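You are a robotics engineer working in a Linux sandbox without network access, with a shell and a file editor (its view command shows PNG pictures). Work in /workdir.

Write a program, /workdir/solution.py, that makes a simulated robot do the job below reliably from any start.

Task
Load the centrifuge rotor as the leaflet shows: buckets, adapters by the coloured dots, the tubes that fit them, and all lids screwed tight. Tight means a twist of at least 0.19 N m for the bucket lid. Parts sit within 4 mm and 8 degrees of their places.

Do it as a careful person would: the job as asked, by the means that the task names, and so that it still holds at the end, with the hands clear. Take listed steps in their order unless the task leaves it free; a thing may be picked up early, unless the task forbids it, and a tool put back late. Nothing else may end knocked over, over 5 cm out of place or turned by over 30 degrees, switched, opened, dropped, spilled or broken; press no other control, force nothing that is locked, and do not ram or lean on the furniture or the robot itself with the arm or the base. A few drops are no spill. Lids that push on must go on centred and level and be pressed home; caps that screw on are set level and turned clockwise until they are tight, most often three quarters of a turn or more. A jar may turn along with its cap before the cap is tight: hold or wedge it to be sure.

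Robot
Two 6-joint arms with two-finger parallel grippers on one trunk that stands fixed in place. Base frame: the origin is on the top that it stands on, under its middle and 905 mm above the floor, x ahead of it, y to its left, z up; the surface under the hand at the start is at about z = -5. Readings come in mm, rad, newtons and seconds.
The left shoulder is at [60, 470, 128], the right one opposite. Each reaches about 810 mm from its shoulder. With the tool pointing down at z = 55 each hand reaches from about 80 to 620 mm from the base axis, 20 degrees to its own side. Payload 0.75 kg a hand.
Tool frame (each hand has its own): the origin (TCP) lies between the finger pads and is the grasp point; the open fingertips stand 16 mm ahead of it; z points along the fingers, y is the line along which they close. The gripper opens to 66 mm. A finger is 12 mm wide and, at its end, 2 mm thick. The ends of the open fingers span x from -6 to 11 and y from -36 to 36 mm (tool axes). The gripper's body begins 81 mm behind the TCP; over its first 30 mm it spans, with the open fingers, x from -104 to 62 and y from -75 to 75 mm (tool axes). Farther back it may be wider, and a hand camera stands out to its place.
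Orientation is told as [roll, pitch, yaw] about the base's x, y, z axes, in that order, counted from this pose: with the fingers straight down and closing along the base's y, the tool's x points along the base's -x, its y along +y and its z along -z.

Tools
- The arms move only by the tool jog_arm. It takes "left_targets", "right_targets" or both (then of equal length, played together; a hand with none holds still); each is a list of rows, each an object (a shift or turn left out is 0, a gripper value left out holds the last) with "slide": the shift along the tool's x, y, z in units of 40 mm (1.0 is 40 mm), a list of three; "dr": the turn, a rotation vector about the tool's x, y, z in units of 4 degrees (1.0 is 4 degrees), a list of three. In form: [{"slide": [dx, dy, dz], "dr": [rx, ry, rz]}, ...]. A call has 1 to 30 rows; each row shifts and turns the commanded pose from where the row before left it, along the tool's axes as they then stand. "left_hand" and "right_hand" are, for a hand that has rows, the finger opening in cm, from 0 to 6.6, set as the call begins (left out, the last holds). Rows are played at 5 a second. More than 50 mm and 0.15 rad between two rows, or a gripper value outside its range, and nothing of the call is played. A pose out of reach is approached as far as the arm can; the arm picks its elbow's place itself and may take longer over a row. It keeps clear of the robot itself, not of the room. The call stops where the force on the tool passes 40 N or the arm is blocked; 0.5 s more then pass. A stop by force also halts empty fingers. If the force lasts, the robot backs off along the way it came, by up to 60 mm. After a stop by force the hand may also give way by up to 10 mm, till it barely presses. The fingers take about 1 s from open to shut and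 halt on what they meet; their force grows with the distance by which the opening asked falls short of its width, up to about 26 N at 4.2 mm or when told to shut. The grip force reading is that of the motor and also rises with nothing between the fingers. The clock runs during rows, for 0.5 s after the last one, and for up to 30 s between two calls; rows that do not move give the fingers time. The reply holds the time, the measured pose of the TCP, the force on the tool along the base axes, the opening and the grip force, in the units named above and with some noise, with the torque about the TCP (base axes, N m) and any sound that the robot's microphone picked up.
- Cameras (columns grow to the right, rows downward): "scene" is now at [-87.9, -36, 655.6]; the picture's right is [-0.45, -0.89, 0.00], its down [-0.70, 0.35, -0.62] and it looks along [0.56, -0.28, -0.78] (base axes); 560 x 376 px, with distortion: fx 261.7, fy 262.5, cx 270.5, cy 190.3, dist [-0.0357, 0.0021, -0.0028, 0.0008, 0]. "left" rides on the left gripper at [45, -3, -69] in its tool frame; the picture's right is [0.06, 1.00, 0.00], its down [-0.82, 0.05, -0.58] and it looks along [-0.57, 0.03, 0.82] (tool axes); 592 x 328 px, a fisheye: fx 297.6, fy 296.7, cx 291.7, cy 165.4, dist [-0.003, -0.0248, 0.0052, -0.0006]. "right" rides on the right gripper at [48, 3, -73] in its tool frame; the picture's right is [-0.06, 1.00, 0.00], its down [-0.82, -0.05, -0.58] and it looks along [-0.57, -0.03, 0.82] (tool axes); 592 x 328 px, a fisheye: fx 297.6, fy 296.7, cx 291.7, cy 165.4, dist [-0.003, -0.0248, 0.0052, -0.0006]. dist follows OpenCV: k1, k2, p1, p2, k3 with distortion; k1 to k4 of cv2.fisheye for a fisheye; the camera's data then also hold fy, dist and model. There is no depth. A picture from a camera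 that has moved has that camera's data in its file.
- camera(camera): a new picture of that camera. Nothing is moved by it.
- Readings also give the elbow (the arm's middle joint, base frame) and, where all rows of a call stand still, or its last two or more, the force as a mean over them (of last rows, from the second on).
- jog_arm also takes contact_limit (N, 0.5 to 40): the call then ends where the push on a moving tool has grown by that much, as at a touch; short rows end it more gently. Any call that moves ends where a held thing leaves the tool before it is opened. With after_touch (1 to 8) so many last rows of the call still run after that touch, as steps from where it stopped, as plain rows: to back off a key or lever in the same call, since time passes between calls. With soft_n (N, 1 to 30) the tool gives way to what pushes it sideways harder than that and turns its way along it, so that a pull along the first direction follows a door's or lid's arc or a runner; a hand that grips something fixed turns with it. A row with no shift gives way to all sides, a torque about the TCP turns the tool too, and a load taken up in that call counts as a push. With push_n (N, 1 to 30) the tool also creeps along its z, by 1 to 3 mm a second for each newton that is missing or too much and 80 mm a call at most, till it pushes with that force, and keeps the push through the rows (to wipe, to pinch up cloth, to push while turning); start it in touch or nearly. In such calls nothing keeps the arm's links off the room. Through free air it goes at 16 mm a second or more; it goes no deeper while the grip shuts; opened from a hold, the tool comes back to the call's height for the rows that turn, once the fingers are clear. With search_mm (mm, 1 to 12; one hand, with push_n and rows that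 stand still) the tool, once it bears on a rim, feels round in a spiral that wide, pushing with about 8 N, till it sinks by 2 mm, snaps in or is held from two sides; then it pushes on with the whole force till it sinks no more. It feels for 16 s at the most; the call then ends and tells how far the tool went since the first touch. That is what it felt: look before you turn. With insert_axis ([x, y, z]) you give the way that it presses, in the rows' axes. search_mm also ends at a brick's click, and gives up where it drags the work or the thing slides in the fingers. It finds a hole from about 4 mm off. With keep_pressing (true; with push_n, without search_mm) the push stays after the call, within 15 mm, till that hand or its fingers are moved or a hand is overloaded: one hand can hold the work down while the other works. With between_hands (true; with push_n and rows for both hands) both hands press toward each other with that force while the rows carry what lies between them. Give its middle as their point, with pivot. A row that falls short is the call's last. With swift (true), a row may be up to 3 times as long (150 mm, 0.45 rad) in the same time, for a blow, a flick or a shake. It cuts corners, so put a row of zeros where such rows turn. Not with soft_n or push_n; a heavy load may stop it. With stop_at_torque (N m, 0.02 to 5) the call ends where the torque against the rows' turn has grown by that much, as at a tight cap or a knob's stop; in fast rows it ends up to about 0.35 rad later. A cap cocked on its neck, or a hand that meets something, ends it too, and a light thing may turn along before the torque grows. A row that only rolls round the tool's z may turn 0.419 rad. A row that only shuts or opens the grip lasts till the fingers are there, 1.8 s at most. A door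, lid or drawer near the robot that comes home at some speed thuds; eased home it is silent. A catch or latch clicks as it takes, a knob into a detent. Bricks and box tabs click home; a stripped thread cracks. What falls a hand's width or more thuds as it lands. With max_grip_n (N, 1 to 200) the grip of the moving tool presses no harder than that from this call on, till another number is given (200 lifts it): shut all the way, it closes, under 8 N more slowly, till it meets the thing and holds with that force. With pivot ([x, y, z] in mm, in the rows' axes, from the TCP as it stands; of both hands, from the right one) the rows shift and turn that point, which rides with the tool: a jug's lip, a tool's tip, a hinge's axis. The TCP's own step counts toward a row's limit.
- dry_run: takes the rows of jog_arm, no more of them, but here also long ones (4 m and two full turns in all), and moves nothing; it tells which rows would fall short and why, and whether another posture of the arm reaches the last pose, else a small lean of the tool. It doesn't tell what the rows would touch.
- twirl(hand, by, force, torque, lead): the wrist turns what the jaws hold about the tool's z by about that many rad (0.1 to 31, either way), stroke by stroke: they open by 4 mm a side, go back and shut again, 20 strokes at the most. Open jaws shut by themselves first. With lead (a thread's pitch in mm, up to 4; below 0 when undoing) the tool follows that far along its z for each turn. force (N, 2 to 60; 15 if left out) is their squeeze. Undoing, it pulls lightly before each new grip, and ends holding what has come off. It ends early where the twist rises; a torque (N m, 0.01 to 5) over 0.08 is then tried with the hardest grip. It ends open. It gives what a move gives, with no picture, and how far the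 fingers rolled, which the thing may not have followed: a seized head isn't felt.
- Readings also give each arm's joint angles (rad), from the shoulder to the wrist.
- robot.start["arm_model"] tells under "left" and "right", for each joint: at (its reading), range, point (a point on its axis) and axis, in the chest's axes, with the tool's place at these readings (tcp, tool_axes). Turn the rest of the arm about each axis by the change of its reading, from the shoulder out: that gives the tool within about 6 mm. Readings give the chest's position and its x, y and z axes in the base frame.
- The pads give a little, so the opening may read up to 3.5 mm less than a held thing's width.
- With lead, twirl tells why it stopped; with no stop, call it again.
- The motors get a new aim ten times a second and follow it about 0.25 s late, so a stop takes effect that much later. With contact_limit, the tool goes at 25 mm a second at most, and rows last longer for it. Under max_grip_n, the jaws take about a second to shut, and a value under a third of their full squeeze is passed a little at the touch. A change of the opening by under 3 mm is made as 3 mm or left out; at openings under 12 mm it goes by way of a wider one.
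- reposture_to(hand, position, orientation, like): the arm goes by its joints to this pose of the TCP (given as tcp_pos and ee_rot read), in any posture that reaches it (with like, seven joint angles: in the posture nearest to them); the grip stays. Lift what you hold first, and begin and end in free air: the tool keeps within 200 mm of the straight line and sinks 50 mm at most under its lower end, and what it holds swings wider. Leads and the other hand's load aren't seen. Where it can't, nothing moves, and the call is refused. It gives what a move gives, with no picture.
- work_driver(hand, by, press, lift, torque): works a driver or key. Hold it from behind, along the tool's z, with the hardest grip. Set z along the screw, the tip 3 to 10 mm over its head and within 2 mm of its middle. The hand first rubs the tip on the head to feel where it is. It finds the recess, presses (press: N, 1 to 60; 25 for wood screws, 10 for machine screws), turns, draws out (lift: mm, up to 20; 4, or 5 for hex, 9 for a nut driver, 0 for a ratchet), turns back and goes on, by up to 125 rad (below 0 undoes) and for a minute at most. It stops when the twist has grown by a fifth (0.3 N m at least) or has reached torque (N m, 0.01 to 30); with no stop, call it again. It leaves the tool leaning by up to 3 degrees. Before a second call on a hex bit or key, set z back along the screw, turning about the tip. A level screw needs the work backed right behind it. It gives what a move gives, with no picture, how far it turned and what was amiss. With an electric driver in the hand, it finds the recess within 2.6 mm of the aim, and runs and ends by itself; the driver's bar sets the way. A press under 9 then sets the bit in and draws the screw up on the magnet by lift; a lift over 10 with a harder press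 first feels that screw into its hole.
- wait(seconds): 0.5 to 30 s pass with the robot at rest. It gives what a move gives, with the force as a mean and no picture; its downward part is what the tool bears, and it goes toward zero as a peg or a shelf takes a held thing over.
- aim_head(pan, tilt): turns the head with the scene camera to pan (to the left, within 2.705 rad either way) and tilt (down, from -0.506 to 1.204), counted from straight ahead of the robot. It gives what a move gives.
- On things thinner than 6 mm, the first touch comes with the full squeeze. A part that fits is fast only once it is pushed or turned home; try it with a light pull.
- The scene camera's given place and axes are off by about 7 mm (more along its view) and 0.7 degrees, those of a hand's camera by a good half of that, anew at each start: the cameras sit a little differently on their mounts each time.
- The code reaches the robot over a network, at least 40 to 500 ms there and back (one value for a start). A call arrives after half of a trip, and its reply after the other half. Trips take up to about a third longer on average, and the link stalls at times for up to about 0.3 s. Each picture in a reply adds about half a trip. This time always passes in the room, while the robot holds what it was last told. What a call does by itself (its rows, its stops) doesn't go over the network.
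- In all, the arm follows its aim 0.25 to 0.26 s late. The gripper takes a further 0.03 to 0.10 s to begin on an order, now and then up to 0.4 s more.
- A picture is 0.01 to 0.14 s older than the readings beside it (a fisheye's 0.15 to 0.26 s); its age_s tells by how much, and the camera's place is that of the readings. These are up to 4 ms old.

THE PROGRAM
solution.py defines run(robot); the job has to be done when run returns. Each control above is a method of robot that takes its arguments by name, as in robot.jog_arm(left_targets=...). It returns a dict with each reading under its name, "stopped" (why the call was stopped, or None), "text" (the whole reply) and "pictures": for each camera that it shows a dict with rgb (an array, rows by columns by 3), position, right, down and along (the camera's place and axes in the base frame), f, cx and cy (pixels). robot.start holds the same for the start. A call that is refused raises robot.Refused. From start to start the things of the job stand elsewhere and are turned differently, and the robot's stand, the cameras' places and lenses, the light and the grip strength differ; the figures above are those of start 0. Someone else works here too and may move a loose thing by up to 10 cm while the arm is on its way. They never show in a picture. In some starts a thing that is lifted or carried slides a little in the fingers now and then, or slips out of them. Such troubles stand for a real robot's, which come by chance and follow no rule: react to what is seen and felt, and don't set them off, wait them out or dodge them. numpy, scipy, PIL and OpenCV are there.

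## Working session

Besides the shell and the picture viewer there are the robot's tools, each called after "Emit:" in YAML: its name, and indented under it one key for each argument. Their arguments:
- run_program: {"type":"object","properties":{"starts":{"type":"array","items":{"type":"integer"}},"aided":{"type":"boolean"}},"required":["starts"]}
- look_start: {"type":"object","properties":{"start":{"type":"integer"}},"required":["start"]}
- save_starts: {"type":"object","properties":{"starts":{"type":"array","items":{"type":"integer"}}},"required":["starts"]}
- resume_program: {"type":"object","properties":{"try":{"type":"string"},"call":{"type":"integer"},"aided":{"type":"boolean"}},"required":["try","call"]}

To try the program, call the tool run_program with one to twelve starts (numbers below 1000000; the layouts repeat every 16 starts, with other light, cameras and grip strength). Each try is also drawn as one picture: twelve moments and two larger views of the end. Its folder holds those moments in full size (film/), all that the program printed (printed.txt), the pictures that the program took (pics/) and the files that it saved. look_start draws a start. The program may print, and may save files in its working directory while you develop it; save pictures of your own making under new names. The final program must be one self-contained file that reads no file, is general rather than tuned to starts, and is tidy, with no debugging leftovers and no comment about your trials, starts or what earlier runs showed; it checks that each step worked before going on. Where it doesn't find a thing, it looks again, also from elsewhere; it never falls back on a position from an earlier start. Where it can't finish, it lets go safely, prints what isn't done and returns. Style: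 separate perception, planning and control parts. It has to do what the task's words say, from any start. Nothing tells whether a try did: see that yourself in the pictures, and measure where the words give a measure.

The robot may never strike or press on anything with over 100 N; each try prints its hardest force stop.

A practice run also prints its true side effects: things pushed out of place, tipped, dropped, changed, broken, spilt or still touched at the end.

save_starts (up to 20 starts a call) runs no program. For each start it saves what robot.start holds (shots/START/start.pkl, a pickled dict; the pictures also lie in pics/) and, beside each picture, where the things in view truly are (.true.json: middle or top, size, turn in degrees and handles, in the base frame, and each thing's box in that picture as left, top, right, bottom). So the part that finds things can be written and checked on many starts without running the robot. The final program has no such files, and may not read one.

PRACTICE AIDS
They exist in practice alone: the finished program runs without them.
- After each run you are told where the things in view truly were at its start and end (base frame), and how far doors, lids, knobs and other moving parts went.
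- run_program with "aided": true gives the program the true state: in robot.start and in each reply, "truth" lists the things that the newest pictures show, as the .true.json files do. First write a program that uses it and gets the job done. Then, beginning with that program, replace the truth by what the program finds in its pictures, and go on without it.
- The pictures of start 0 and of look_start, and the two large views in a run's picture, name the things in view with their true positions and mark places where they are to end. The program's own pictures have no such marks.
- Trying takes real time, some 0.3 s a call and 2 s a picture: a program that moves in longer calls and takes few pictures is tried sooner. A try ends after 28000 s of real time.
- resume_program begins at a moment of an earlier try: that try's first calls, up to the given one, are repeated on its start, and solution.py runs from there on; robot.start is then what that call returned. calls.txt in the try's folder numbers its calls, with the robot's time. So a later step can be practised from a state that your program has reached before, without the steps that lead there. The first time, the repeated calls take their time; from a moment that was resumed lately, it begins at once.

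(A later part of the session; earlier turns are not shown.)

```bash
cd /workdir && cat src/d_planning.py
```

```text
# ======================================================================================
# Planning
# ======================================================================================


@dataclass(frozen=True)
class Handling:
    """How a kind of part is gripped and put into the rotor."""
    depth: float        # of the finger pads below its top
    side_depth: float   # the same, where it lies and is taken from above
    opening: float      # of the fingers round it
    seat: float         # of its foot above the foot of what carries it
    mouth: float        # above its seat, where it begins to enter


HANDLING = {
    "bucket": Handling(12, 15, 66, 12, 56),
    "blue adapter": Handling(6, 35, 62, 4, 74),
    "yellow adapter": Handling(6, 35, 62, 4, 74),
    "wide tube": Handling(11, 5, 54, 6, 84),
    "slim tube": Handling(11, 5, 44, 6, 84),
    "lid": Handling(17, 28, 66, 73.5, 4.5),
}
LOADS = (("bucket", "blue adapter", "wide tube", "lid"), ("bucket", "yellow adapter", "slim tube", "lid"))
TILTS = np.radians([0, 5, 10, 15, 20, 25, 30, 35, 40, 45, -10, -20, -30, -40, -45])
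SIDE_TILTS = np.radians(grid((1, -1), (45, 60, 30, 75, 90, 105, 120, 135, 150)).prod(1))
HEADINGS = np.radians(np.arange(0, 360, 15))
HOVER = 55.0
SPARE = 0.15
STRAY = 100.0           # how far somebody may move a loose part
ELBOW_ROOM = 150.0
THREAD_PITCH = 3.0
TURN_STEP = 0.025
TRAY_HALF, TRAY_THICKNESS = (160.0, 410.0), 4.0
SHELF_AHEAD = 202.0     # of the rotor; a shelf runs along the tray's far side
LEAFLET_LEFT, LEAFLET_TOP = 480.0, 240.0
TRUNK_RADIUS = 70.0


class Slot:
    """One of the rotor's four places, with the parts that it is to get and those that it has."""

    def __init__(self, rotor, quarter):
        self.rotor, self.quarter = rotor, quarter
        self.kinds = LOADS[quarter % 2]
        self.parts = []
        self.turned = 0.0
        self.tight = False

    @property
    def wanted(self):
        """The kind of part that comes next, if any."""
        return (self.kinds + (None,))[len(self.parts)]

    @property
    def frame(self):
        return self.rotor.pose @ spin(self.quarter * np.pi / 2) @ shift(SLOT_PLACE)

    @property
    def pins(self):
        """The frame whose y axis the bucket swings about."""
        return make_pose(self.frame[:3, :3], apply(self.parts[0].pose, UP * PIN_HEIGHT))

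    @property
    def swing(self):
        top = apply(inverse(self.pins), self.parts[-1].top) if self.parts else UP
        return np.arctan2(top[0], top[2])

    def swung(self, angle):
        """The motion of a swing by this angle."""
        return self.pins @ make_pose(rot_y(angle)) @ inverse(self.pins)

    def seat(self, kind):
        """Where a part of this kind is to sit: upright, under the mouth of what carries it."""
        level, below = self.kinds.index(kind), self.frame
        if level:
            carrier = self.parts[level == 2]
            below = make_pose(below[:3, :3], carrier.top - UP * carrier.shape.height)
        screwed = THREAD_PITCH * self.turned / (2 * np.pi) * (kind == "lid")
        return below @ shift(z=HANDLING[kind].seat - screwed)


@dataclass
class Move:
    """Carry a part into a slot or, to take it up afresh, to a free spot on the tray."""
    cost: float
    side: str
    part: Thing
    tilt: float
    take: float         # the hand's heading about the part's axis where it is taken
    put: float          # and about the axis of its place
    slot: Slot = None
    spot: np.ndarray = None
    tweak: np.ndarray = field(default_factory=shift)    # tried where the part does not go in as aimed

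    @property
    def place(self):
        return (self.slot.seat(self.part.kind) if self.slot else self.spot) @ self.tweak


def grasp(kind, heading, tilt, deeper=0.0):
    """The tool's pose in the frame of the part that it grips."""
    top, handling = SHAPES[kind].height, HANDLING[kind]
    height = np.interp(abs(tilt), np.radians([35, 90, 135]),
                       [top - handling.depth, top - handling.side_depth, handling.depth]) - deeper
    pads = shift(0 if kind == "lid" else -2, 0, -9)
    return make_pose(rot_z(heading) @ rot_y(-tilt) @ DOWN, UP * height) @ pads


def opening_round(kind, pose):
    """How far the fingers open round a part; one that lies may have rolled close to something."""
    return HANDLING[kind].opening if abs(pose[2, 2]) > 0.7 else 2 * SHAPES[kind].radius + 11.5


def hand_points(opening):
    """Points on the outside of the hand, in the tool's frame."""
    fingers = [grid(xs, (opening / 2 + out) * np.array([-1, 1]), [z]) for xs, out, z in
               (((-3, 9), 2, 13), ((-9, 13), 10, -2), ((-16, 20), 22, -20), ((-24, 24), 45, -35))]
    camera = grid((25, 65), (-20, 20), (-58, -100))
    rail = grid((-35, 0, 35), np.linspace(-78, 78, 5), (-75, -130))
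    bracket = np.vstack([grid((-70, -104), (-32, 0, 32), (-81, -140)), grid([-118], (-25, 25), [-125])])
    wrist = grid((-40, 40), (-40, 40), (-170, -240))
    return np.vstack(fingers + [camera, rail, bracket, wrist])


def part_points(part):
    """Points on the outside of a part, in its frame."""
    rings = [(z, radius) for bottom, top, radius in part.shape.barrels for z in (bottom, top)]
    rings += [(PIN_HEIGHT - PIN_RADIUS, PIN_END)] * (part.kind == "bucket")
    return np.vstack([ring_edges(z, radius, ANY, 10)[:, :3] for z, radius in rings])


def stance_of(rig, tool):
    """The wrist's position, the hand's swing from the arm's own direction, its pitch and its lean."""
    wrist = apply(tool, -UP * HAND_LENGTH)
    heading, lean, pitch = Rotation.from_matrix(tool[:3, :3] @ DOWN).as_euler("ZXY")
    return np.r_[wrist, wrap(heading - bearing(wrist - rig.shoulder)), pitch, lean]


def tool_at(rig, stance):
    heading = stance[3] + bearing(stance[:3] - rig.shoulder)
    rotation = rot_z(heading) @ rot_x(stance[5]) @ rot_y(stance[4]) @ DOWN
    return make_pose(rotation, stance[:3]) @ shift(z=HAND_LENGTH)


def eased(rig, tool):
    """The tool's pose, pitched about its own origin just as far as the arm's length calls for."""
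    axis = unit(np.cross(tool[:3, 3] - rig.shoulder, UP))
    poses = (nudged(tool, np.r_[0, 0, 0, axis * pitch]) for pitch in np.arange(0, 0.7, 0.02))
    return next((pose for pose in poses if rig.joints(pose)[2] > JOINT_MIN[2] + 0.02), tool)


def between(rig, start, goal, step):
    """Evenly spaced tool poses that lead from the start to the goal."""
    a, b = stance_of(rig, start), stance_of(rig, goal)
    count = int(max(norm(goal[:3, 3] - start[:3, 3]) / step, norm(b[3:] - a[3:]) / 0.12)) + 1
    return [tool_at(rig, stance) for stance in np.linspace(a, b, count + 1)[1:]]


class Planner:
    """Chooses arms, grasps and routes from what the world's estimate holds."""

    def __init__(self, world, rigs):
        self.world, self.rigs = world, rigs
        self.tray = None
        self.failures = []      # the moves that went wrong

    def map_tray(self):
        """Take the tray's direction from where the parts stand about the rotor."""
        places = np.array([thing.middle[:2] for thing in self.world.things])
        across = np.linalg.svd(places - places.mean(0))[2][1]
        self.tray = shift(*self.world.of_kind("rotor")[0].middle[:2]) @ spin(bearing(across * np.sign(across[0])))

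    def bench_spots(self, centre, radius, step):
        """Spots about the centre where a part may have come to rest: on the tray or on the bench beside it."""
        spots = apply(self.tray, grid(np.arange(-340, SHELF_AHEAD, step), np.arange(-520, LEAFLET_LEFT, step), [0]))
        for rig in self.rigs.values():
            spots = spots[abs(spots - rig.shoulder)[:, :2].max(1) > 110]
        return spots[norm(spots[:, :2] - centre[:2]) < radius, :2]

    def obstacles(self, ignore=(), stray=0.0):
        """Upright cylinders (x, y, radius, top) that cover all that stands about, or has strayed that far."""
        discs = [(*rig.shoulder[:2], 85, 170) for rig in self.rigs.values()]
        discs += [(*thing.home[:2, 3], 42, RACK_TOP) for thing in self.world.things if thing.is_tube]
        for thing in self.world.things:
            if thing in ignore:
                continue
            radius = max(barrel[2] for barrel in thing.shape.barrels)
            room = radius + stray * (not thing.seated and not thing.is_tube)
            for x, y, z in np.linspace(thing.pose[:3, 3], thing.top, 4 if slant(thing.pose) > 0.2 else 2):
                discs.append((x, y, room, z + radius * np.sin(slant(thing.pose))))
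            if thing.kind == "bucket":
                discs.append((*thing.middle[:2], PIN_END, thing.middle[2] + 11))
            if thing.kind == "rotor":
                discs.append((*thing.middle[:2], np.hypot(FORK_END, FORK_OUTER), HUB_TOP))
        return np.array(discs)

    def sink(self, tool, points, discs, margin):
        """How far the tool must rise to lift the points, given in its frame, over all near them."""
        points = apply(tool, points)
        near = norm(points[:, None, :2] - discs[:, :2]) < discs[:, 2] + margin
        heights = np.where(near, discs[:, 3], -TRAY_THICKNESS).max(1)
        heights[norm(points[:, :2]) < TRUNK_RADIUS] = np.inf
        if self.tray is not None:
            on_tray = apply(inverse(self.tray), points)[:, :2]
            regions = [on_tray[:, 0] > SHELF_AHEAD, on_tray[:, 1] > LEAFLET_LEFT, (abs(on_tray) < TRAY_HALF).all(1)]
            heights = np.maximum(heights, np.select(regions, [np.inf, LEAFLET_TOP, 0], -np.inf))
        return np.max(heights - points[:, 2])

    def steered(self, tool, points):
        """The tool's pose, shifted as far as is needed to keep the points off the trunk and the shelf."""
        placed = apply(tool, points)[:, :2]
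        away = rot_z(bearing(placed.mean(0)))
        along, aside = (placed @ away[:2, :2]).T
        depth = (TRUNK_RADIUS + 1) ** 2 - aside ** 2
        tool = shift(*away[:, 0] * np.max(np.sqrt(depth[depth > 0]) - along[depth > 0], initial=0)) @ tool
        if self.tray is None:
            return tool
        excess = max(apply(inverse(self.tray) @ tool, points)[:, 0].max() - SHELF_AHEAD + 1, 0)
        return shift(*-excess * self.tray[:3, 0]) @ tool

    def route(self, side, start, goal, points, ignore=()):
        """Tool poses that carry the points over all in between, or None if out of reach."""
        rig, discs = self.rigs[side], self.obstacles(ignore, STRAY)
        raised = [start] + between(rig, start, goal, 22)
        for clearance in (14, 8):
            raised = [self.steered(tool, points) for tool in raised]
            own = np.array([tool[2, 3] for tool in raised])
            need = own + [max(self.sink(tool, points, discs, 12) + clearance, 0) for tool in raised]
            if np.isinf(need).any():
                return None
            need = np.maximum(need, np.maximum(np.r_[need[1:], 0], np.r_[0, need[:-1]]))
            arch = np.minimum(np.maximum.accumulate(need), np.maximum.accumulate(need[::-1])[::-1])
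            raised = [eased(rig, shift(z=lift) @ tool) for lift, tool in zip(arch - own, raised)]
        route = between(rig, start, raised[0], 18) + raised[1:] + between(rig, raised[-1], goal, 12)
        smooth = np.abs(np.diff([rig.joints(tool) for tool in route], axis=0)).max() < 0.7
        return route if smooth and all(rig.reaches(tool, -0.03) for tool in raised) else None

    def resting_pose(self, side, outward, height):
        """The hand drawn in, with the arm turned outward by this angle."""
        rig = self.rigs[side]
        wrist = rig.shoulder + rot_z(outward * np.sign(rig.shoulder[1])) @ [190, 0, 0]
        tool = tool_at(rig, np.r_[wrist[:2], height + HAND_LENGTH, 0, 0, 0])
        return self.steered(tool, hand_points(FULL_OPENING))

    def viewpoint(self, side, targets, swing, tilt=0.0, lean=0.0):
        """A free tool pose, held so, whose camera looks at the first of the targets that allows one."""
        rig, discs = self.rigs[side], self.obstacles(stray=STRAY / 2)
        for outward, target, distance in product((0, 0.25, 0.5, -0.3), targets, (120, 160, 200)):
            turn = rot_z(bearing(target - rig.shoulder)) @ rot_y(-outward) @ rot_z(swing) @ rot_y(-tilt) @ rot_x(lean)
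            tool = make_pose(turn @ DOWN, target) @ shift(0.3 * distance, 0, -distance)
            if rig.reaches(tool, 0.35) and self.sink(tool, hand_points(FULL_OPENING), discs, 30) < -35:
                return tool
        return None

    def lookouts(self, start):
        """Points all over the tray and the bench before it, the nearest to the start first."""
        points = apply(self.tray, grid((-220, -80, 80), np.linspace(-420, 420, 7), [40]))
        return list(points[np.argsort(norm(points - start))])

    def _heading_costs(self, side, kind, place, tilt, lift, discs, liked_swing=0.0):
        """For each heading, the cost of gripping a part at this place; infinite where it can't be."""
        rig, costs = self.rigs[side], np.full(len(HEADINGS), np.inf)
        points = hand_points(opening_round(kind, place))
        if norm(place[:2, 3] - rig.shoulder[:2]) < 800:
            for index, heading in enumerate(HEADINGS):
                tool = place @ grasp(kind, heading, tilt)
                approach = [tool @ shift(z=-back) for back in (0, HOVER, HOVER / 2)]
                if (tool[2, 2] < 0.05 and abs(tool[2, 1]) < 0.6
                        and all(rig.reaches(pose, SPARE) for pose in [shift(z=lift) @ tool] + approach[:2])
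                        and all(self.sink(pose, points, discs, 4) < -2 for pose in approach)):
                    costs[index] = (0.02 * abs(stance_of(rig, tool)[3] - liked_swing)
                                    + 0.2 * (self.sink(tool, points, discs, 15) > -2) + tool[2, 1] ** 2)
        return costs

    def _direct(self, side, part, start, slot=None, spot=None):
        """The cheapest way for one arm to carry the part from the start pose, or None."""
        kind = part.kind
        place = slot.seat(kind) if slot else spot
        around_start = self.obstacles([part])
        around_place = self.obstacles([part] + (slot.parts if slot else []))
        tops = [thing.top[2] for thing in self.world.things if thing.seated]
        lift = max(tops + [HUB_TOP]) + 18 - place[2, 3] if slot else 60
        screwed = kind == "lid" and slot is not None
        failed = [move.tilt for move in self.failures if move.side == side and move.part is part]
        for tilt in TILTS if slant(start) < 0.5 else SIDE_TILTS:
            take = self._heading_costs(side, kind, start, tilt, 60, around_start)
            if np.isinf(take).all() or failed.count(tilt) > 1:
                continue
            put = self._heading_costs(side, kind, place, tilt, lift, around_place, 1.5 * screwed)
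            costs = take[:, None] + put
            if kind == "bucket":
                costs += 0.3 * np.abs(np.cos(2 * HEADINGS))[:, None]    # the camera sees a pin best aslant
                if slot:
                    costs[np.abs(np.sin(HEADINGS[:, None] - HEADINGS)) > 0.01] = np.inf
            for i, j in zip(*np.unravel_index(np.argsort(costs, None)[:3], costs.shape)):
                if np.isinf(costs[i, j]):
                    break
                held = grasp(kind, HEADINGS[i], tilt)
                points = np.vstack([hand_points(2 * part.shape.radius), apply(inverse(held), part_points(part))])
                above = shift(z=lift) @ place @ grasp(kind, HEADINGS[j], tilt)
                if self.route(side, start @ held, above, points, [part]):
                    awkward = (tilt / (0.25 if screwed else 0.35 if slot or part.is_tube else 0.6)) ** 2
                    cost = costs[i, j] + awkward + 0.3 * len(failed)
                    return Move(cost, side, part, tilt, HEADINGS[i], HEADINGS[j], slot, spot)
        return None

    def _free_spots(self, part, radius):
        """Spots on the tray with room for a thing of this radius."""
        discs, halves = self.obstacles([part]), np.subtract(TRAY_HALF, radius + 25)
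        spots = apply(self.tray, grid(*(np.arange(-half, half, 15) for half in halves), [0]))[:, :2]
        return spots[(norm(spots[:, None] - discs[:, :2]) - discs[:, 2]).min(1) > radius + 18]

    def _relays(self, part, slot):
        """First legs of ways that set the part down on the tray nearer to the slot."""
        spots = self._free_spots(part, part.shape.radius)
        reach = {side: np.maximum(norm(spots - rig.shoulder[:2]), 450) for side, rig in self.rigs.items()}
        for first, second in product(self.rigs, repeat=2) if len(spots) else ():
            best = np.argmin(np.maximum(reach[first], reach[second] + 30) + 0.05 * norm(spots - part.middle[:2]))
            spot = shift(*spots[best])
            last = self._direct(second, part, spot, slot)
            move = last and self._direct(first, part, part.pose, spot=spot)
            if move:
                move.cost += last.cost + 0.8
                yield move

    def _resting_places(self, side, part):
        """Where the arm might leave the part: first standing, then lying across the arm's direction."""
        shoulder, half = self.rigs[side].shoulder[:2], part.shape.height / 2
        if part.is_tube:
            yield part.home
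        for lying in (True,) if part.is_tube else (False, True):
            spots = self._free_spots(part, half if lying else part.shape.radius)
            spots = spots[abs(norm(spots - shoulder) - 380) < 170]
            while len(spots):
                spot = spots[norm(spots - part.middle[:2]).argmin()]
                spots = spots[norm(spots - spot) > 75]
                across = [spin(bearing(shoulder - spot) + turn) @ LYING for turn in (np.pi / 2, -np.pi / 2)]
                for attitude in across if lying else STANDING:
                    yield rested(part.kind, shift(*spot) @ attitude @ shift(z=-half))

    def _righting(self, side, part, start, slot, steps):
        """The first of at most so many moves that get a fallen part upright, or None."""
        for place in self._resting_places(side, part):
            upright = slant(place) < 0.5
            move = (upright or steps > 1) and self._direct(side, part, start, spot=place)
            if move and (upright or part.is_tube and self._direct(side, part, place, slot)
                         or self._righting(side, part, place, slot, steps - 1)):
                move.cost += 0.8 if upright else 25
                return move
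        return None

    def _clearing(self, part):
        """Moves that set a neighbour aside, to make room for the hand about a fallen part."""
        for other, side in product(self.world.things[1:], self.rigs):
            distance = norm(other.middle - part.middle)
            if distance < ELBOW_ROOM and slant(other.pose) < 0.5 and not (other.seated or other.is_tube):
                spots = self._free_spots(other, other.shape.radius)
                spots = spots[norm(spots - part.middle[:2]) > ELBOW_ROOM + 15]
                for spot in spots[np.argsort(abs(norm(spots - self.rigs[side].shoulder[:2]) - 400))[:2]]:
                    move = self._direct(side, other, other.pose, spot=shift(*spot))
                    if move:
                        move.cost += distance / 20
                        yield move

    def best_move(self, slot, parts, side_costs):
        """The best next move that brings one of the parts toward the slot, or None."""
        parts = [part for part in parts if part.kind == slot.wanted]
        fallen = [part for part in parts if slant(part.pose) > 0.5]
        moves = [move for part, side in product(parts, self.rigs)
                 if (part.is_tube or part not in fallen) and (move := self._direct(side, part, part.pose, slot))]
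        if all(move.cost > 0.8 for move in moves):
            moves += [move for part in parts if not (part.is_tube or part in fallen)
                      for move in self._relays(part, slot)]
        if all(move.part in fallen for move in moves):
            moves += [move for part, side in product(fallen, self.rigs)
                      if (move := self._righting(side, part, part.pose, slot, 2))]
        moves = moves or [move for part in fallen for move in self._clearing(part)]
        return min(moves, default=None, key=lambda move: move.cost + side_costs[move.side])

    def way_back(self, side, part, tool):
        """The move that leaves a part on the tray in the grip that the tool has on it, or None."""
        held, discs = inverse(part.pose) @ tool, self.obstacles([part])
        tilt, take = np.arctan2(-held[2, 0], -held[2, 2]), bearing(held[:, 1]) - np.pi / 2
        for place in self._resting_places(side, part):
            costs = self._heading_costs(side, part.kind, place, tilt, 40, discs, stance_of(self.rigs[side], tool)[3])
            if np.isfinite(costs).any():
                return Move(costs.min(), side, part, tilt, take, HEADINGS[costs.argmin()], spot=place)
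        return None

    def handle(self, slot, sides):
        """The arm and the grasp for the top part of a swung bucket, or None."""
        part, discs = slot.parts[-1], self.obstacles(slot.parts)
        for tilt, side in product(TILTS, sides):
            costs = sum(self._heading_costs(side, part.kind, pose, tilt, 0, discs)
                        for pose in (part.pose, slot.swung(-slot.swing) @ part.pose))
            if np.isfinite(costs).any():
                return side, grasp(part.kind, HEADINGS[costs.argmin()], tilt)
        return None

    def helix(self, side, lid, tool, step):
        """Tool poses, a step apart, that screw the gripped lid down for as long as there is room."""
        rig, discs, points = self.rigs[side], self.obstacles([lid]), hand_points(FULL_OPENING)
        axis = shift(*apply(lid.pose, UP * (lid.shape.height - 12)))
        poses, roll = [], -np.inf
        for angle in np.arange(0, 2 * np.pi, step):
            pose = axis @ shift(z=-THREAD_PITCH * angle / (2 * np.pi)) @ spin(-angle) @ inverse(axis) @ tool
            before, roll = roll, rig.joints(pose)[5]
            if roll < before or not rig.reaches(pose) or self.sink(pose, points, discs, 3) > 0:
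                break
            poses.append(pose)
        return poses

    def stroke(self, slot, sides):
        """The arm and the grasp that can turn the slot's lid far while leaning least, or None."""
        lid = slot.parts[-1]
        for deeper, tilt in ((0, 0), (8, 0), (8, 0.06), (4, 0.12), (0, 0.2), (-6, 0.3)):
            for side in sides:
                grasps = [grasp("lid", heading, tilt, deeper) for heading in HEADINGS]
                grasps = [held for held in grasps if self.rigs[side].reaches(lid.pose @ held, 0.06)]
                rooms = [len(self.helix(side, lid, lid.pose @ held, 0.2)) for held in grasps]
                if max(rooms, default=0) > 6:
                    return side, grasps[np.argmax(rooms)]
        return None
```

```bash
cd /workdir && cat src/e_control.py
```

```text
# ======================================================================================
# Control
# ======================================================================================


class Setback(Exception):
    """A step did not work out; it may be tried again."""


class Unfinished(Exception):
    """The job cannot be carried on."""


def given_pose(picture):
    u, _, v = np.linalg.svd(np.array([picture["right"], picture["down"], picture["along"]]).T)
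    return make_pose(u @ v, picture["position"])


class Link:
    """Calls the robot and keeps its newest readings."""

    def __init__(self, robot):
        self.robot = robot
        self.readings = dict(robot.start)

    def call(self, name, **arguments):
        try:
            reply = getattr(self.robot, name)(**arguments)
        except self.robot.Refused as refusal:
            raise Setback(f"{name} was refused: {refusal}") from refusal
        self.readings.update(reply)
        return reply

    def picture(self, camera):
        return self.call("camera", camera=camera)["pictures"][camera]


def joint_give(joints):
    """How far the joints sag from their command, and how far friction holds them back from it."""
    load = (norm(apply(forward(joints), -UP * HAND_LENGTH / 2)[:2]) - 120) / 300
    return (np.array([0, 20 * load, 7, 0, 0, 0]) * 1e-3,
            np.array([2.8, 9 + 10 * load, 7.5, 3.2, 4.3, 3.4]) * 1e-3)


def command_for(joints, drag):
    """The command that holds the joints here; drag tells which way it pulls each, from -1 to 1."""
    sag, band = joint_give(joints)
    return joints - sag + drag * band


def rows_between(start, end):
    """Rows that take the commanded joint angles from the start to the end."""
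    step = offset(inverse(forward(start)) @ forward(end), np.eye(4))
    if norm(step[:3]) > 45 or norm(step[3:]) > 0.145:
        return rows_between(start, (start + end) / 2) + rows_between((start + end) / 2, end)
    return [{"slide": (step[:3] / 40).tolist(), "dr": (np.degrees(step[3:]) / 4).tolist()}]


class Arm:
    """Moves one arm through true tool poses, leading each joint by its sag and friction."""
    LEAST_STEP = np.array([1.0, 2.0, 1.2, 1.5, 1.2, 2.5]) * 1e-3

    def __init__(self, link, side):
        self.link, self.side = link, side
        mount = inverse(self._read_tool()) @ given_pose(link.picture(side))
        self.rig = HandRig(SHOULDERS[side], mount)
        self.drag = np.zeros(6)
        self.load = None
        self.calibrated = False

    def reading(self, name):
        return np.array(self.link.readings[f"{self.side}_{name}"], float)

    def _read_tool(self):
        rotation = Rotation.from_euler("xyz", self.reading("ee_rot")).as_matrix() @ DOWN
        return make_pose(rotation, self.reading("tcp_pos"))

    @property
    def joints(self):
        return backward(shift(*-self.rig.shoulder) @ self._read_tool())

    @property
    def tool(self):
        return self.rig.tool(self.joints)

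    @property
    def opening(self):
        return float(self.reading("grip_width"))

    @property
    def twist(self):
        """The torque against a clockwise turn of the tool."""
        return -self.reading("wrist_torque") @ self._read_tool()[:3, 2]

    @property
    def pressing(self):
        """Whether the tool bears on something below it, by more than friction can feign."""
        return self.reading("wrist_force")[2] > 11

    @property
    def pinch(self):
        """The frame in the middle of the grip on the load, with the tool's axes."""
        height = apply(inverse(self.load.pose) @ self.tool, (2, 0, 5))[2]
        return make_pose(self.tool[:3, :3], apply(self.load.pose, UP * min(height, self.load.shape.height - 5)))

    def view(self):
        return View(self.link.picture(self.side), self.rig, self.joints, self.opening)

    def _jog(self, rows, **options):
        """Play the rows; tells why the robot stopped early, if it did."""
        for first in range(0, len(rows), 30):
            before = self.tool
            reply = self.link.call("jog_arm", **{f"{self.side}_targets": rows[first:first + 30]}, **options)
            if self.load:
                self.load.pose = self.tool @ inverse(before) @ self.load.pose
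            if reply["stopped"]:
                return reply["stopped"]
        return None

    def attempt(self, poses, touching=False, **options):
        """Follow the poses; tells why the robot stopped early, if it did."""
        start = aim = self.joints
        path = np.array([self.rig.joints(pose) for pose in poses])
        commands, drag = [command_for(start, self.drag)], np.clip(self.drag, -0.5, 0.5)
        for index, joints in enumerate(path):
            ahead = path[index:] - aim
            far = np.abs(ahead) > self.LEAST_STEP
            drag = np.where(far.any(0), np.sign(ahead[far.argmax(0), range(6)]), drag)
            aim = np.where((np.abs(drag) == 1) & ((joints - aim) * drag > 0), joints, aim)
            commands.append(command_for(aim, drag))
        rows = [row for pair in zip(commands, commands[1:]) for row in rows_between(*pair)]
        stopped = self._jog(rows + [{}, {}], **options)
        sag, band = joint_give(self.joints)
        self.drag = ((self.joints if stopped else commands[-1]) - self.joints + sag) / band
        if not (touching or stopped):
            moved = np.abs(self.joints - start) > 2 * self.LEAST_STEP
            self.drag = np.clip(np.where(moved, (self.drag + drag) / 2, self.drag), -1.1, 1.1)
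        return stopped

    def follow(self, poses, **options):
        stopped = self.attempt(poses, **options)
        if stopped:
            raise Setback(f"the {self.side} arm stopped: {stopped}")

    def straight(self, goal, step=5.0, **options):
        """Go straight to the goal; gives the step by which the tool misses it."""
        if not self.rig.reaches(goal, -0.1):
            raise Setback(f"the {self.side} arm does not reach that far")
        self.follow(between(self.rig, self.tool, goal, step), **options)
        return offset(self.tool, goal)

    def settle(self, goal, sideways, upward):
        """Go to the goal and correct the rest till it is about within these bounds; tells whether it is."""
        for slack in (1, 1.2, 1.5, 1.8, 2):
            miss = self.straight(goal)
            if norm(miss[:2]) < slack * sideways and abs(miss[2]) < slack * upward:
                return True
            if self.pressing and miss[2] > 4:
                break
        return False

    def descend(self, goal):
        """Go down toward the goal, and push on once if it is only friction that holds the tool up."""
        if self.straight(goal, touching=True)[2] > 3.5 and not self.pressing:
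            self.drag = np.clip(self.drag, -1.1, 1.1)
            self.straight(goal, touching=True)

    def grip(self, opening):
        self._jog([{}], **{f"{self.side}_hand": opening / 10})

    def has_hold_of(self, part):
        return any(-4.5 < self.opening - 2 * radius < 4 for _, _, radius in part.shape.barrels[:2])

    def hold(self, part):
        """Shut the fingers on the part, which centres it between them."""
        self.grip(0)
        if not self.has_hold_of(part):
            self.grip(opening_round(part.kind, part.pose))
            part.lose()
            raise Setback(f"the fingers missed the {part.kind}")
        aside = apply(inverse(self.tool), part.top)[1]
        part.pose = shift(*-aside * self.tool[:3, 1]) @ part.pose
        self.load, part.held = part, True

    def release(self, opening):
        if self.load:
            self.load.held, self.load = False, None
        self.grip(opening)

    def back_off(self, distance):
        self.straight(eased(self.rig, self.tool @ shift(z=-distance)), 8)
```

```bash
cd /workdir && sed -n 1,290p src/f_job.py
```

```text
# ======================================================================================
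# The job
# ======================================================================================

CALIBRATION_STANCES = ((0, 0, 0), (0.5, 0.4, 0.2), (1.5, -0.2, -0.2), (2.5, 0.1, 0.1), (1.2, 0.25, 0.3),
                       (0, -0.35, 0), (-1.2, 0.25, -0.3), (-2.5, 0.1, -0.1), (-1.5, -0.2, 0.2), (-0.4, 0.5, -0.2))
TIGHT_TORQUE = 0.36     # as read, with the wrist's friction in it
LEAST_TURN, MOST_TURN = 1.5 * np.pi, 6 * np.pi
MOST_SWING = 0.1
MOST_STEPS = 90
SIDESTEPS = (shift(y=1.5), shift(y=-1.5), shift(x=1.5), shift(x=-1.5))


class Loader:
    """Does the steps of the leaflet in their order and checks each."""

    def __init__(self, robot):
        self.link = Link(robot)
        self.arms = {side: Arm(self.link, side) for side in SHOULDERS}
        self.head = HeadRig()
        rigs = {side: arm.rig for side, arm in self.arms.items()}
        self.world = World([self.head, *rigs.values()])
        self.planner = Planner(self.world, rigs)
        self.active = None
        self.slots = []

    @property
    def rotor(self):
        return self.world.things[0]

    # ---- getting about

    def travel(self, arm, goal, opening=None):
        points = hand_points(arm.opening if arm.load else FULL_OPENING)
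        if arm.load:
            points = np.vstack([points, apply(inverse(arm.tool) @ arm.load.pose, part_points(arm.load))])
        route = self.planner.route(arm.side, arm.tool, goal, points, [arm.load])
        if not route:
            via = self.planner.resting_pose(arm.side, -0.6, 270)
            legs = [self.planner.route(arm.side, *ends, points, [arm.load]) for ends in ((arm.tool, via), (via, goal))]
            if not all(legs):
                raise Setback(f"there is no free way for the {arm.side} arm")
            route = legs[0] + legs[1]
        arm.follow(route, **({f"{arm.side}_hand": opening / 10} if opening else {}))

    def park(self, arm):
        self.travel(arm, self.planner.resting_pose(arm.side, -0.3, 295))
        self.travel(arm, self.planner.resting_pose(arm.side, 0.7, 295))

    def activate(self, side):
        """Make this the arm that works, with the other out of its way."""
        arm = self.arms.get(side)
        if self.active and self.active is not arm:
            self.park(self.active)
        self.active = arm
        return arm

    # ---- looking

    def head_view(self, pan, tilt):
        self.link.call("aim_head", pan=float(pan), tilt=float(tilt))
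        return self.scene_view()

    def scene_view(self):
        picture = self.link.picture("scene")
        view = View(picture, self.head, given_pose(picture))
        if self.active:
            view.blank(self.active.rig.body(self.active.joints))
        return view

    def survey(self):
        """Find the rotor and all parts with the scene camera."""
        pan, _ = self.link.readings["head pan, tilt"]
        for turn, tilt in ((0, 1.0), (-0.35, 0.9), (0.35, 0.9), (0, 0.75)):
            view = self.head_view(pan + turn, tilt)
            for kind, count in WANTED.items():
                missing = count - len(self.world.of_kind(kind))
                if missing and (kind == "rotor" or self.world.things):
                    spots = (spots_around(np.array([335, 0]), 185, 520, 8) if kind == "rotor"
                             else spots_around(self.rotor.middle, 220, 460, 4))
                    for pose in self.world.search(view, kind, spots)[:missing]:
                        self.world.loosen_resting(self.world.add(kind, pose), 20)
            self.world.observe(view)
            if len(self.world.things) == sum(WANTED.values()):
                break
        if len(self.world.things) < sum(WANTED.values()) / 2:
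            raise Unfinished("the tray with the rotor is not found")
        for thing in self.world.things[1:]:
            self.world.widen([thing], [4, 4, 0, 0, 0, 0.15])
        self.planner.map_tray()
        for kind, count in WANTED.items():
            for _ in range(count - len(self.world.of_kind(kind))):
                self.world.add(kind, self.rotor.pose).lose()
        self.slots = [Slot(self.rotor, quarter) for quarter in range(4)]

    def calibrate(self, arm):
        """Look at the things from many sides to learn where the arm and its camera truly are."""
        rotor, *parts = self.world.things
        parts.sort(key=lambda part: (part.kind == "lid", abs(norm(part.middle - arm.rig.shoulder) - 380)))
        targets = [rotor.middle + UP * 50] + [part.middle for part in parts]
        good = 0
        self.travel(arm, self.planner.resting_pose(arm.side, -0.3, 295))
        for stance in CALIBRATION_STANCES:
            tool = self.planner.viewpoint(arm.side, targets, *stance)
            if tool is not None:
                self.travel(arm, tool)
                good += max(self.world.observe(arm.view()).values(), default=0) > 0.7
        arm.calibrated = good >= 5

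    def employ(self, side):
        """Make this the arm that works, with a fresh try at its calibration if that failed before."""
        arm = self.activate(side)
        if not arm.calibrated:
            self.calibrate(arm)
        if not arm.calibrated:
            raise Setback(f"the {arm.side} camera does not see the things where they should be")
        return arm

    def look_at(self, target, swing=0.0):
        """Bring a hand's camera over the target; gives that arm, or None if it is out of reach."""
        for side in sorted(self.arms, key=lambda side: norm(SHOULDERS[side] - target)):
            tool = self.planner.viewpoint(side, [target], swing)
            if tool is not None:
                arm = self.employ(side)
                self.travel(arm, tool, FULL_OPENING)
                return arm
        return None

    def locate(self, arm, part, doubt):
        """Look closely at a loose part; tells whether it is where it is thought to be."""
        view, before = arm.view(), part.pose
        self.world.loosen_resting(part, doubt)
        match = self.world.observe(view, [part]).get(part, 0)
        turns = look_alikes(part.kind, part.pose) @ inverse(part.pose)
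        if part.astray and not part.lost and self.world.reconsider(view, [part], turns):
            self.world.loosen_resting(part, 2)
            match = self.world.observe(view, [part]).get(part, 0)
        if part.kind == "bucket" and match > 0.4:
            self.world.aim_pins(view, part)
            self.world.loosen_resting(part, 1)
            match = self.world.observe(view).get(part, 0)
        if match < 0.5:
            part.pose = before
            part.lose()
        elif slant(part.pose) < 0.2 and part.pose[2, 3] < 12:
            part.home = rested(part.kind, part.pose)
        return not part.lost

    def inspect_load(self, arm, pins=False):
        """See how the part sits in the fingers; tells whether it is seen there."""
        part = arm.load
        if not arm.has_hold_of(part):
            raise Setback(f"the {part.kind} is not in the fingers")
        view, pinch = arm.view(), arm.pinch
        slips = [shift(z=-slide) @ pinch @ make_pose(rot_y(angle)) @ inverse(pinch)
                 for angle, slide in grid(np.radians(np.arange(-60, 61, 3)), (-3, 0, 3, 6, 10, 15))]
        self.world.reconsider(view, [part], slips)
        self.world.loosen(part, [0.7, 1, 2, 0.012, 0.012, 0.02], arm.pinch)
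        seen = self.world.observe(view, [part]).get(part, 0) > World.MATCH
        if seen and pins:
            self.world.aim_pins(view, part)
        return seen

    def inspect_slot(self, arm, slot):
        """See how the parts in a slot sit; tells how well the uppermost matches the picture."""
        view, top = arm.view(), slot.parts[-1]
        self.world.widen(self.loaded(), np.array([0.1, 0.1, 0, 0, 0, 0.001]) * (10 if top.kind == "lid" else 1))
        self.world.reconsider(view, slot.parts, [slot.swung(angle) for angle in np.radians(np.arange(-40, 41, 2))])
        self.world.widen(slot.parts, [0.6, 0.8, 0.3, 0.004, 0.012, 0.01], slot.pins)
        return self.world.observe(view, [top]).get(top, 0)

    # ---- finding things again

    def find_rotor(self):
        """Follow the rotor, with all that is in it, to where it has been moved."""
        self.activate(None)
        rotor, loaded = self.rotor, self.loaded()
        poses = self.world.search(self.scene_view(), "rotor", spots_around(rotor.middle, 160, 160, 8))
        if not poses:
            raise Unfinished("the rotor is not found again")
        pose = poses[0] @ spin(np.pi * (poses[0][:3, 0] @ rotor.pose[:3, 0] < 0))
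        self.world.move(loaded, pose @ inverse(rotor.pose))
        rotor.misses = 0
        for swing in (1.0, -1.0):
            arm = self.look_at(rotor.middle + UP * 50, swing)
            if arm:
                self.world.widen(loaded, [5, 5, 0, 0, 0, 0.05])
                self.world.observe(arm.view(), [rotor])

    def find_in_slot(self, part, slot):
        """Tells whether a part that was lost over the slot has fallen in, wholly or part of the way."""
        for swing in (0.0, 1.2, -1.2):
            arm = self.look_at(apply(slot.frame, UP * 100), swing)
            if arm:
                place, part.misses, part.sunk = slot.seat(part.kind), 0, 0
                part.pose = place @ spin(bearing((inverse(place) @ part.pose)[:, 0]))
                lifts = [shift(z=height) for height in np.arange(0, HANDLING[part.kind].mouth + 3, 3)]
                self.world.reconsider(arm.view(), [part], lifts)
                if self.locate(arm, part, 2):
                    if part.kind != "lid" and norm(offset(part.pose, place)[:3]) < 5:
                        self.seat(part, slot)
                    return True
        return False

    def confirm(self, part):
        """Look at a part from each of its ends; tells whether it is truly there."""
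        looks, beyond = 0, (10 if part.is_tube else 75) * part.pose[:3, 2] * (1 - UP)
        for end in (1, -1):
            arm = self.look_at(part.middle + end * beyond, 0.5 * end)
            if arm and not self.locate(arm, part, 4):
                return False
            looks += bool(arm)
        if not looks:
            part.lose()
        return not part.lost

    def find_on_bench(self, part):
        """Search with the scene camera, then look closely wherever the part may be; tells whether it is found."""
        self.activate(None)
        last, part.sunk = np.r_[part.middle[:2], 40], Thing(part.kind).sunk
        sightings = self.world.search(self.scene_view(), part.kind, self.planner.bench_spots(last, 450, 5), WAYS_TO_REST)
        targets = [np.r_[apply(pose, UP * np.mean(part.shape.coloured))[:2], 40] for pose in sightings[:3]]
        for target in targets + [last] + self.planner.lookouts(last):
            arm = self.look_at(target)
            poses = arm and self.world.search(arm.view(), part.kind, self.planner.bench_spots(target, 170, 4), WAYS_TO_REST)
            for pose in poses[:2] if poses else ():
                part.pose, part.misses = pose, 0
                if self.confirm(part):
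                    return True
        return False

    def find_again(self, part):
        for slot in self.slots:
            if part in slot.parts:
                self.unseat(slot)
            if slot.wanted == part.kind and norm(offset(part.pose, slot.frame)[:2]) < 20:
                if self.find_in_slot(part, slot):
                    return
        if not self.find_on_bench(part):
            raise Unfinished(f"a {part.kind} is not found")

    # ---- handling

    def take(self, arm, move):
        """Grip the part and lift it; tells False if it stands otherwise than the move was planned for."""
        part, handling = move.part, HANDLING[move.part.kind]
        held, planned = grasp(part.kind, move.take, move.tilt), part.pose
        self.travel(arm, part.pose @ held @ shift(z=-HOVER), opening_round(part.kind, part.pose))
        if not self.locate(arm, part, 7):
            return False
        moved = offset(part.pose, planned)
        if norm(moved[:3]) > 20 or norm(moved[3:]) > 0.35:
            return False
        arm.straight(part.pose @ held @ shift(z=-handling.depth - 17), 7)
        if not self.locate(arm, part, 2):
            raise Setback(f"the {part.kind} is not where it was")
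        if not arm.settle(part.pose @ held, 1.8, 2.0):
            raise Setback(f"the fingers do not get round the {part.kind}")
        arm.hold(part)
        arm.straight(shift(z=50 if part.is_tube else 25) @ arm.tool, 7)
        part.sunk, lifted = 0, part.top
        if not self.inspect_load(arm, pins=part.kind == "bucket"):
            raise Setback(f"the {part.kind} is not seen in the fingers")
        if abs(move.tilt) < 0.65 and lifted[2] - part.top[2] > handling.depth:
            raise Setback(f"the {part.kind} has slid to the fingertips")
        return True

    def tool_for(self, arm, move, height):
        """The tool's pose that has its load at this height above the move's place."""
        held = inverse(arm.load.pose) @ arm.tool
        heading = move.take if move.slot and arm.load.kind == "bucket" else bearing(held[:, 1]) - np.pi / 2
        return shift(z=height) @ move.place @ spin(move.put - heading) @ held

    def lower(self, arm, move, height):
        """Lower the load to this height above its place; tells whether it got there unhindered."""
        arm.descend(self.tool_for(arm, move, height))
        short = offset(arm.load.pose, move.place)[2] - max(height, 0)
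        if height < 0:
            return short < (3.2 if move.slot and move.part.kind == "lid" else 5)
        return short < (1.5 if arm.pressing else 4)

    def line_up(self, arm, move, high, low):
        """Come down from the one height to the other till the load hangs right above its place."""
        for tolerance in (0.9, 1.2, 1.6, 2.2):
            arm.straight(self.tool_for(arm, move, (high + low) / 2))
            if self.inspect_load(arm):
                if move.slot and self.rotor.misses:
                    raise Setback("the rotor is not seen where it was")
                arm.straight(self.tool_for(arm, move, low))
                if norm(offset(arm.load.pose, move.place)[:2]) < tolerance:
```

```bash
cd /workdir && sed -n 291,540p src/f_job.py
```

```text
                    return
            arm.straight(self.tool_for(arm, move, high), 7)
        raise Setback(f"the {arm.load.kind} does not come over its place")

    def let_go(self, arm):
        arm.release(opening_round(arm.load.kind, arm.load.pose))
        arm.back_off(45)

    def set_down(self, arm, move):
        """Leave the load on the tray, or a tube in its hole of the rack."""
        part, racked = move.part, move.part.is_tube and slant(move.spot) < 0.5
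        self.travel(arm, self.tool_for(arm, move, 22 + RACK_TOP * racked))
        if racked:
            self.line_up(arm, move, RACK_TOP + 22, RACK_TOP)
            if not all(self.lower(arm, move, height) for height in (28, 18, 8)):
                raise Setback("the tube does not go into the rack")
        else:
            self.inspect_load(arm)
            self.lower(arm, move, 8)
        self.lower(arm, move, -1)
        part.pose, part.sunk = rested(part.kind, part.pose), Thing(part.kind).sunk
        part.astray |= slant(move.spot) > 0.5
        self.let_go(arm)
        if self.locate(arm, part, 3) and slant(part.pose) < 0.2:
            part.pose, part.astray = rested(part.kind, part.pose), False

    def loaded(self):
        return [self.rotor] + [part for slot in self.slots for part in slot.parts]

    def seat(self, part, slot):
        """Take the part as sitting in the slot, with the play that it has there."""
        place = slot.seat(part.kind)
        part.pose = place @ spin(bearing((inverse(place) @ part.pose)[:, 0]))
        part.seated, part.astray, part.sunk = True, False, HANDLING[part.kind].mouth * (part.kind != "lid")
        self.world.loosen(part, [0.8, 0.8, 0.3, 0.008, 0.008, 0.02], shift(*part.middle))
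        if part not in slot.parts:
            slot.parts.append(part)

    def unseat(self, slot):
        """Take the slot's top part as loose again."""
        part, slot.turned, slot.tight = slot.parts.pop(), 0.0, False
        part.seated, part.astray = False, True

    def leave(self, arm, slot):
        """Let go of the part in the slot, and see that it stays there; of a lid, the next grip tells that."""
        part = arm.load
        self.seat(part, slot)
        self.let_go(arm)
        if self.inspect_slot(arm, slot) < 0.5 and part.kind != "lid":
            part.lose()

    def insert(self, arm, move):
        part, mouth = move.part, HANDLING[move.part.kind].mouth
        if part.kind == "lid":
            heights = (-1, -3)
            self.travel(arm, self.tool_for(arm, move, 68))
            self.inspect_load(arm)
            if not self.lower(arm, move, 45) or not self.lower(arm, move, mouth + 22):
                raise Setback("the lid does not pass over the tube")
        else:
            heights = (mouth - 5, mouth - 15, mouth / 2 - 8, 8, -1.5)
            self.travel(arm, self.tool_for(arm, move, mouth + 22))
        for move.tweak in (shift(),) + (spin(0.14), spin(-0.14)) * (part.kind == "bucket") + SIDESTEPS:
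            self.line_up(arm, move, mouth + 22, mouth + 3)
            if all(self.lower(arm, move, height) for height in heights):
                break
            arm.straight(self.tool_for(arm, move, mouth + 22), 7)
        else:
            raise Setback(f"the {part.kind} does not go in")
        if part.kind == "lid":
            part.seated = True
            move.slot.parts.append(part)
            self.screw(arm, move.slot, press=2.5)
        self.leave(arm, move.slot)

    def screw(self, arm, slot, press):
        """Turn the gripped lid clockwise for one stroke, or till it is tight."""
        lid = arm.load
        path = self.planner.helix(arm.side, lid, shift(z=-press) @ arm.tool, TURN_STEP)
        done, wary = 0, 0
        while done < len(path) - 3 and not slot.tight and arm.has_hold_of(lid):
            if wary or arm.twist > TIGHT_TORQUE / 2:
                done, wary = done + 1, max(wary - 1, 0)
                arm.attempt([path[done]], touching=True)
                slot.tight = arm.twist > TIGHT_TORQUE
            else:
                wary = 10 * bool(arm.attempt(path[done + 3:done + 80:3], touching=True, stop_at_torque=0.2))
                done = max(np.argmin([abs(arm.rig.joints(pose)[5] - arm.joints[5]) for pose in path]), done + 1)
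        if slot.tight and slot.turned + done * TURN_STEP < LEAST_TURN:
            # A lid that binds so soon sits cocked.
            slot.tight = False
            arm.attempt(path[done::-3], touching=True)
        else:
            slot.turned += done * TURN_STEP

    def grip_in_slot(self, slot, plan):
        """Grip the slot's top part with the arm and the grasp that the plan gives."""
        part = slot.parts[-1]
        found = plan(slot, sorted(self.arms, key=lambda side: self.arms[side] is not self.active))
        if found is None:
            raise Unfinished(f"a {part.kind} in the rotor is out of reach")
        arm, held = self.employ(found[0]), found[1]
        self.travel(arm, eased(arm.rig, part.pose @ held @ shift(z=-45)), HANDLING[part.kind].opening)
        self.inspect_slot(arm, slot)
        if self.rotor.misses:
            raise Setback("the rotor is not seen where it was")
        arm.straight(eased(arm.rig, part.pose @ held @ shift(z=-25)))
        if not arm.settle(part.pose @ held, 2.0, 3.0):
            raise Setback(f"the fingers do not get round the {part.kind}")
        arm.hold(part)
        return arm

    def tighten(self, slot):
        """Turn the slot's lid on by a stroke; one that finds no thread is to be put on anew."""
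        arm = self.grip_in_slot(slot, self.planner.stroke)
        self.screw(arm, slot, press=1.0)
        self.leave(arm, slot)
        if slot.turned > MOST_TURN and not slot.tight:
            self.unseat(slot)

    def straighten(self, slot):
        """Swing the slot's bucket back upright."""
        arm = self.grip_in_slot(slot, self.planner.handle)
        motion = slot.swung(-slot.swing)
        arm.follow([slot.swung(-share * slot.swing) @ arm.tool for share in np.linspace(0.2, 1, 5)], touching=True)
        self.world.move(slot.parts[:-1], motion)
        self.leave(arm, slot)

    # ---- the order of work

    def next_move(self):
        """The next move of the leaflet's present step; a part astray and the hardest slot come first."""
        level = min(len(slot.parts) for slot in self.slots)
        slots = [slot for slot in self.slots if len(slot.parts) == level]
        loose = [part for part in self.world.things if not part.seated]
        side_costs = {side: 0.12 * (arm is not self.active) + 0.2 * (not arm.calibrated)
                      for side, arm in self.arms.items()}
        for parts in ([part for part in loose if part.astray], loose):
            moves = [move for slot in slots if (move := self.planner.best_move(slot, parts, side_costs))]
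            if moves:
                return max(moves, key=lambda move: move.cost)
        raise Unfinished("no part for the next step can be brought to the rotor")

    def carry_out(self, move):
        arm = self.employ(move.side)
        self.planner.failures.append(move)
        if self.take(arm, move):
            (self.insert if move.slot else self.set_down)(arm, move)
            self.planner.failures.pop()

    def advance(self):
        """Do the one thing that is due next."""
        self.world.observe(self.scene_view())
        lost = [thing for thing in self.world.things if thing.lost]
        swung = [slot for slot in self.slots if abs(slot.swing) > MOST_SWING]
        slack = [slot for slot in self.slots if not slot.wanted and not slot.tight]
        if self.rotor.lost:
            self.find_rotor()
        elif lost:
            self.find_again(lost[0])
        elif swung:
            self.straighten(swung[0])
        elif slack:
            self.tighten(slack[0])
        else:
            self.carry_out(self.next_move())

    def recover(self):
        """After a setback, empty the hand safely and draw it clear."""
        arm = self.active
        part = arm and arm.load
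        if part and not part.seated and not arm.has_hold_of(part):
            part.lose()
            arm.release(arm.opening)
            arm.back_off(45)
        elif part and not part.seated:
            move = self.planner.way_back(arm.side, part, arm.tool)
            if move is None:
                raise Unfinished(f"there is no place to leave the {part.kind}")
            self.set_down(arm, move)
        elif part:
            self.let_go(arm)
        elif arm:
            with suppress(Setback):
                arm.back_off(30)

    def prepare(self):
        for arm in self.arms.values():
            self.park(arm)
        self.survey()
        for side in sorted(SHOULDERS, key=lambda side: -norm(SHOULDERS[side] - self.rotor.middle)):
            with suppress(Setback):
                self.calibrate(self.activate(side))

    def left_to_do(self):
        """What is still amiss, in words."""
        amiss = [] if self.slots else ["the rotor is not loaded"]
        for slot in self.slots:
            if slot.wanted:
                amiss.append(f"place {slot.quarter + 1} lacks its " + ", ".join(slot.kinds[len(slot.parts):]))
            elif not slot.tight:
                amiss.append(f"the lid of place {slot.quarter + 1} is not tight")
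            elif abs(slot.swing) > MOST_SWING:
                amiss.append(f"the bucket of place {slot.quarter + 1} hangs askew")
        return amiss

    def load(self):
        troubles = 0
        for _ in range(MOST_STEPS):
            try:
                if troubles:
                    self.recover()
                if not self.left_to_do():
                    return
                self.advance()
                troubles = 0
            except Setback:
                troubles += 1
                if troubles > 7:
                    raise
        raise Unfinished("too many steps have gone wrong")

    def withdraw(self):
        """Leave what is still held on whatever is below it, and take the hands away."""
        arm = self.active
        if arm and arm.load:
            with suppress(Setback, Unfinished):
                self.recover()
        with suppress(Setback):
            if arm and arm.load:
                lowest = apply(arm.load.pose, part_points(arm.load))[:, 2].min()
                arm.attempt(between(arm.rig, arm.tool, shift(z=-lowest) @ arm.tool, 4), contact_limit=25)
                self.let_go(arm)
            self.activate(None)


def run(robot):
    loader = Loader(robot)
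    try:
        loader.prepare()
        loader.load()
    except (Setback, Unfinished) as trouble:
        print(f"Not done, because {trouble}:", "; ".join(loader.left_to_do()))
    else:
        print("The rotor is loaded and all four lids are tight.")
    finally:
        loader.withdraw()
```

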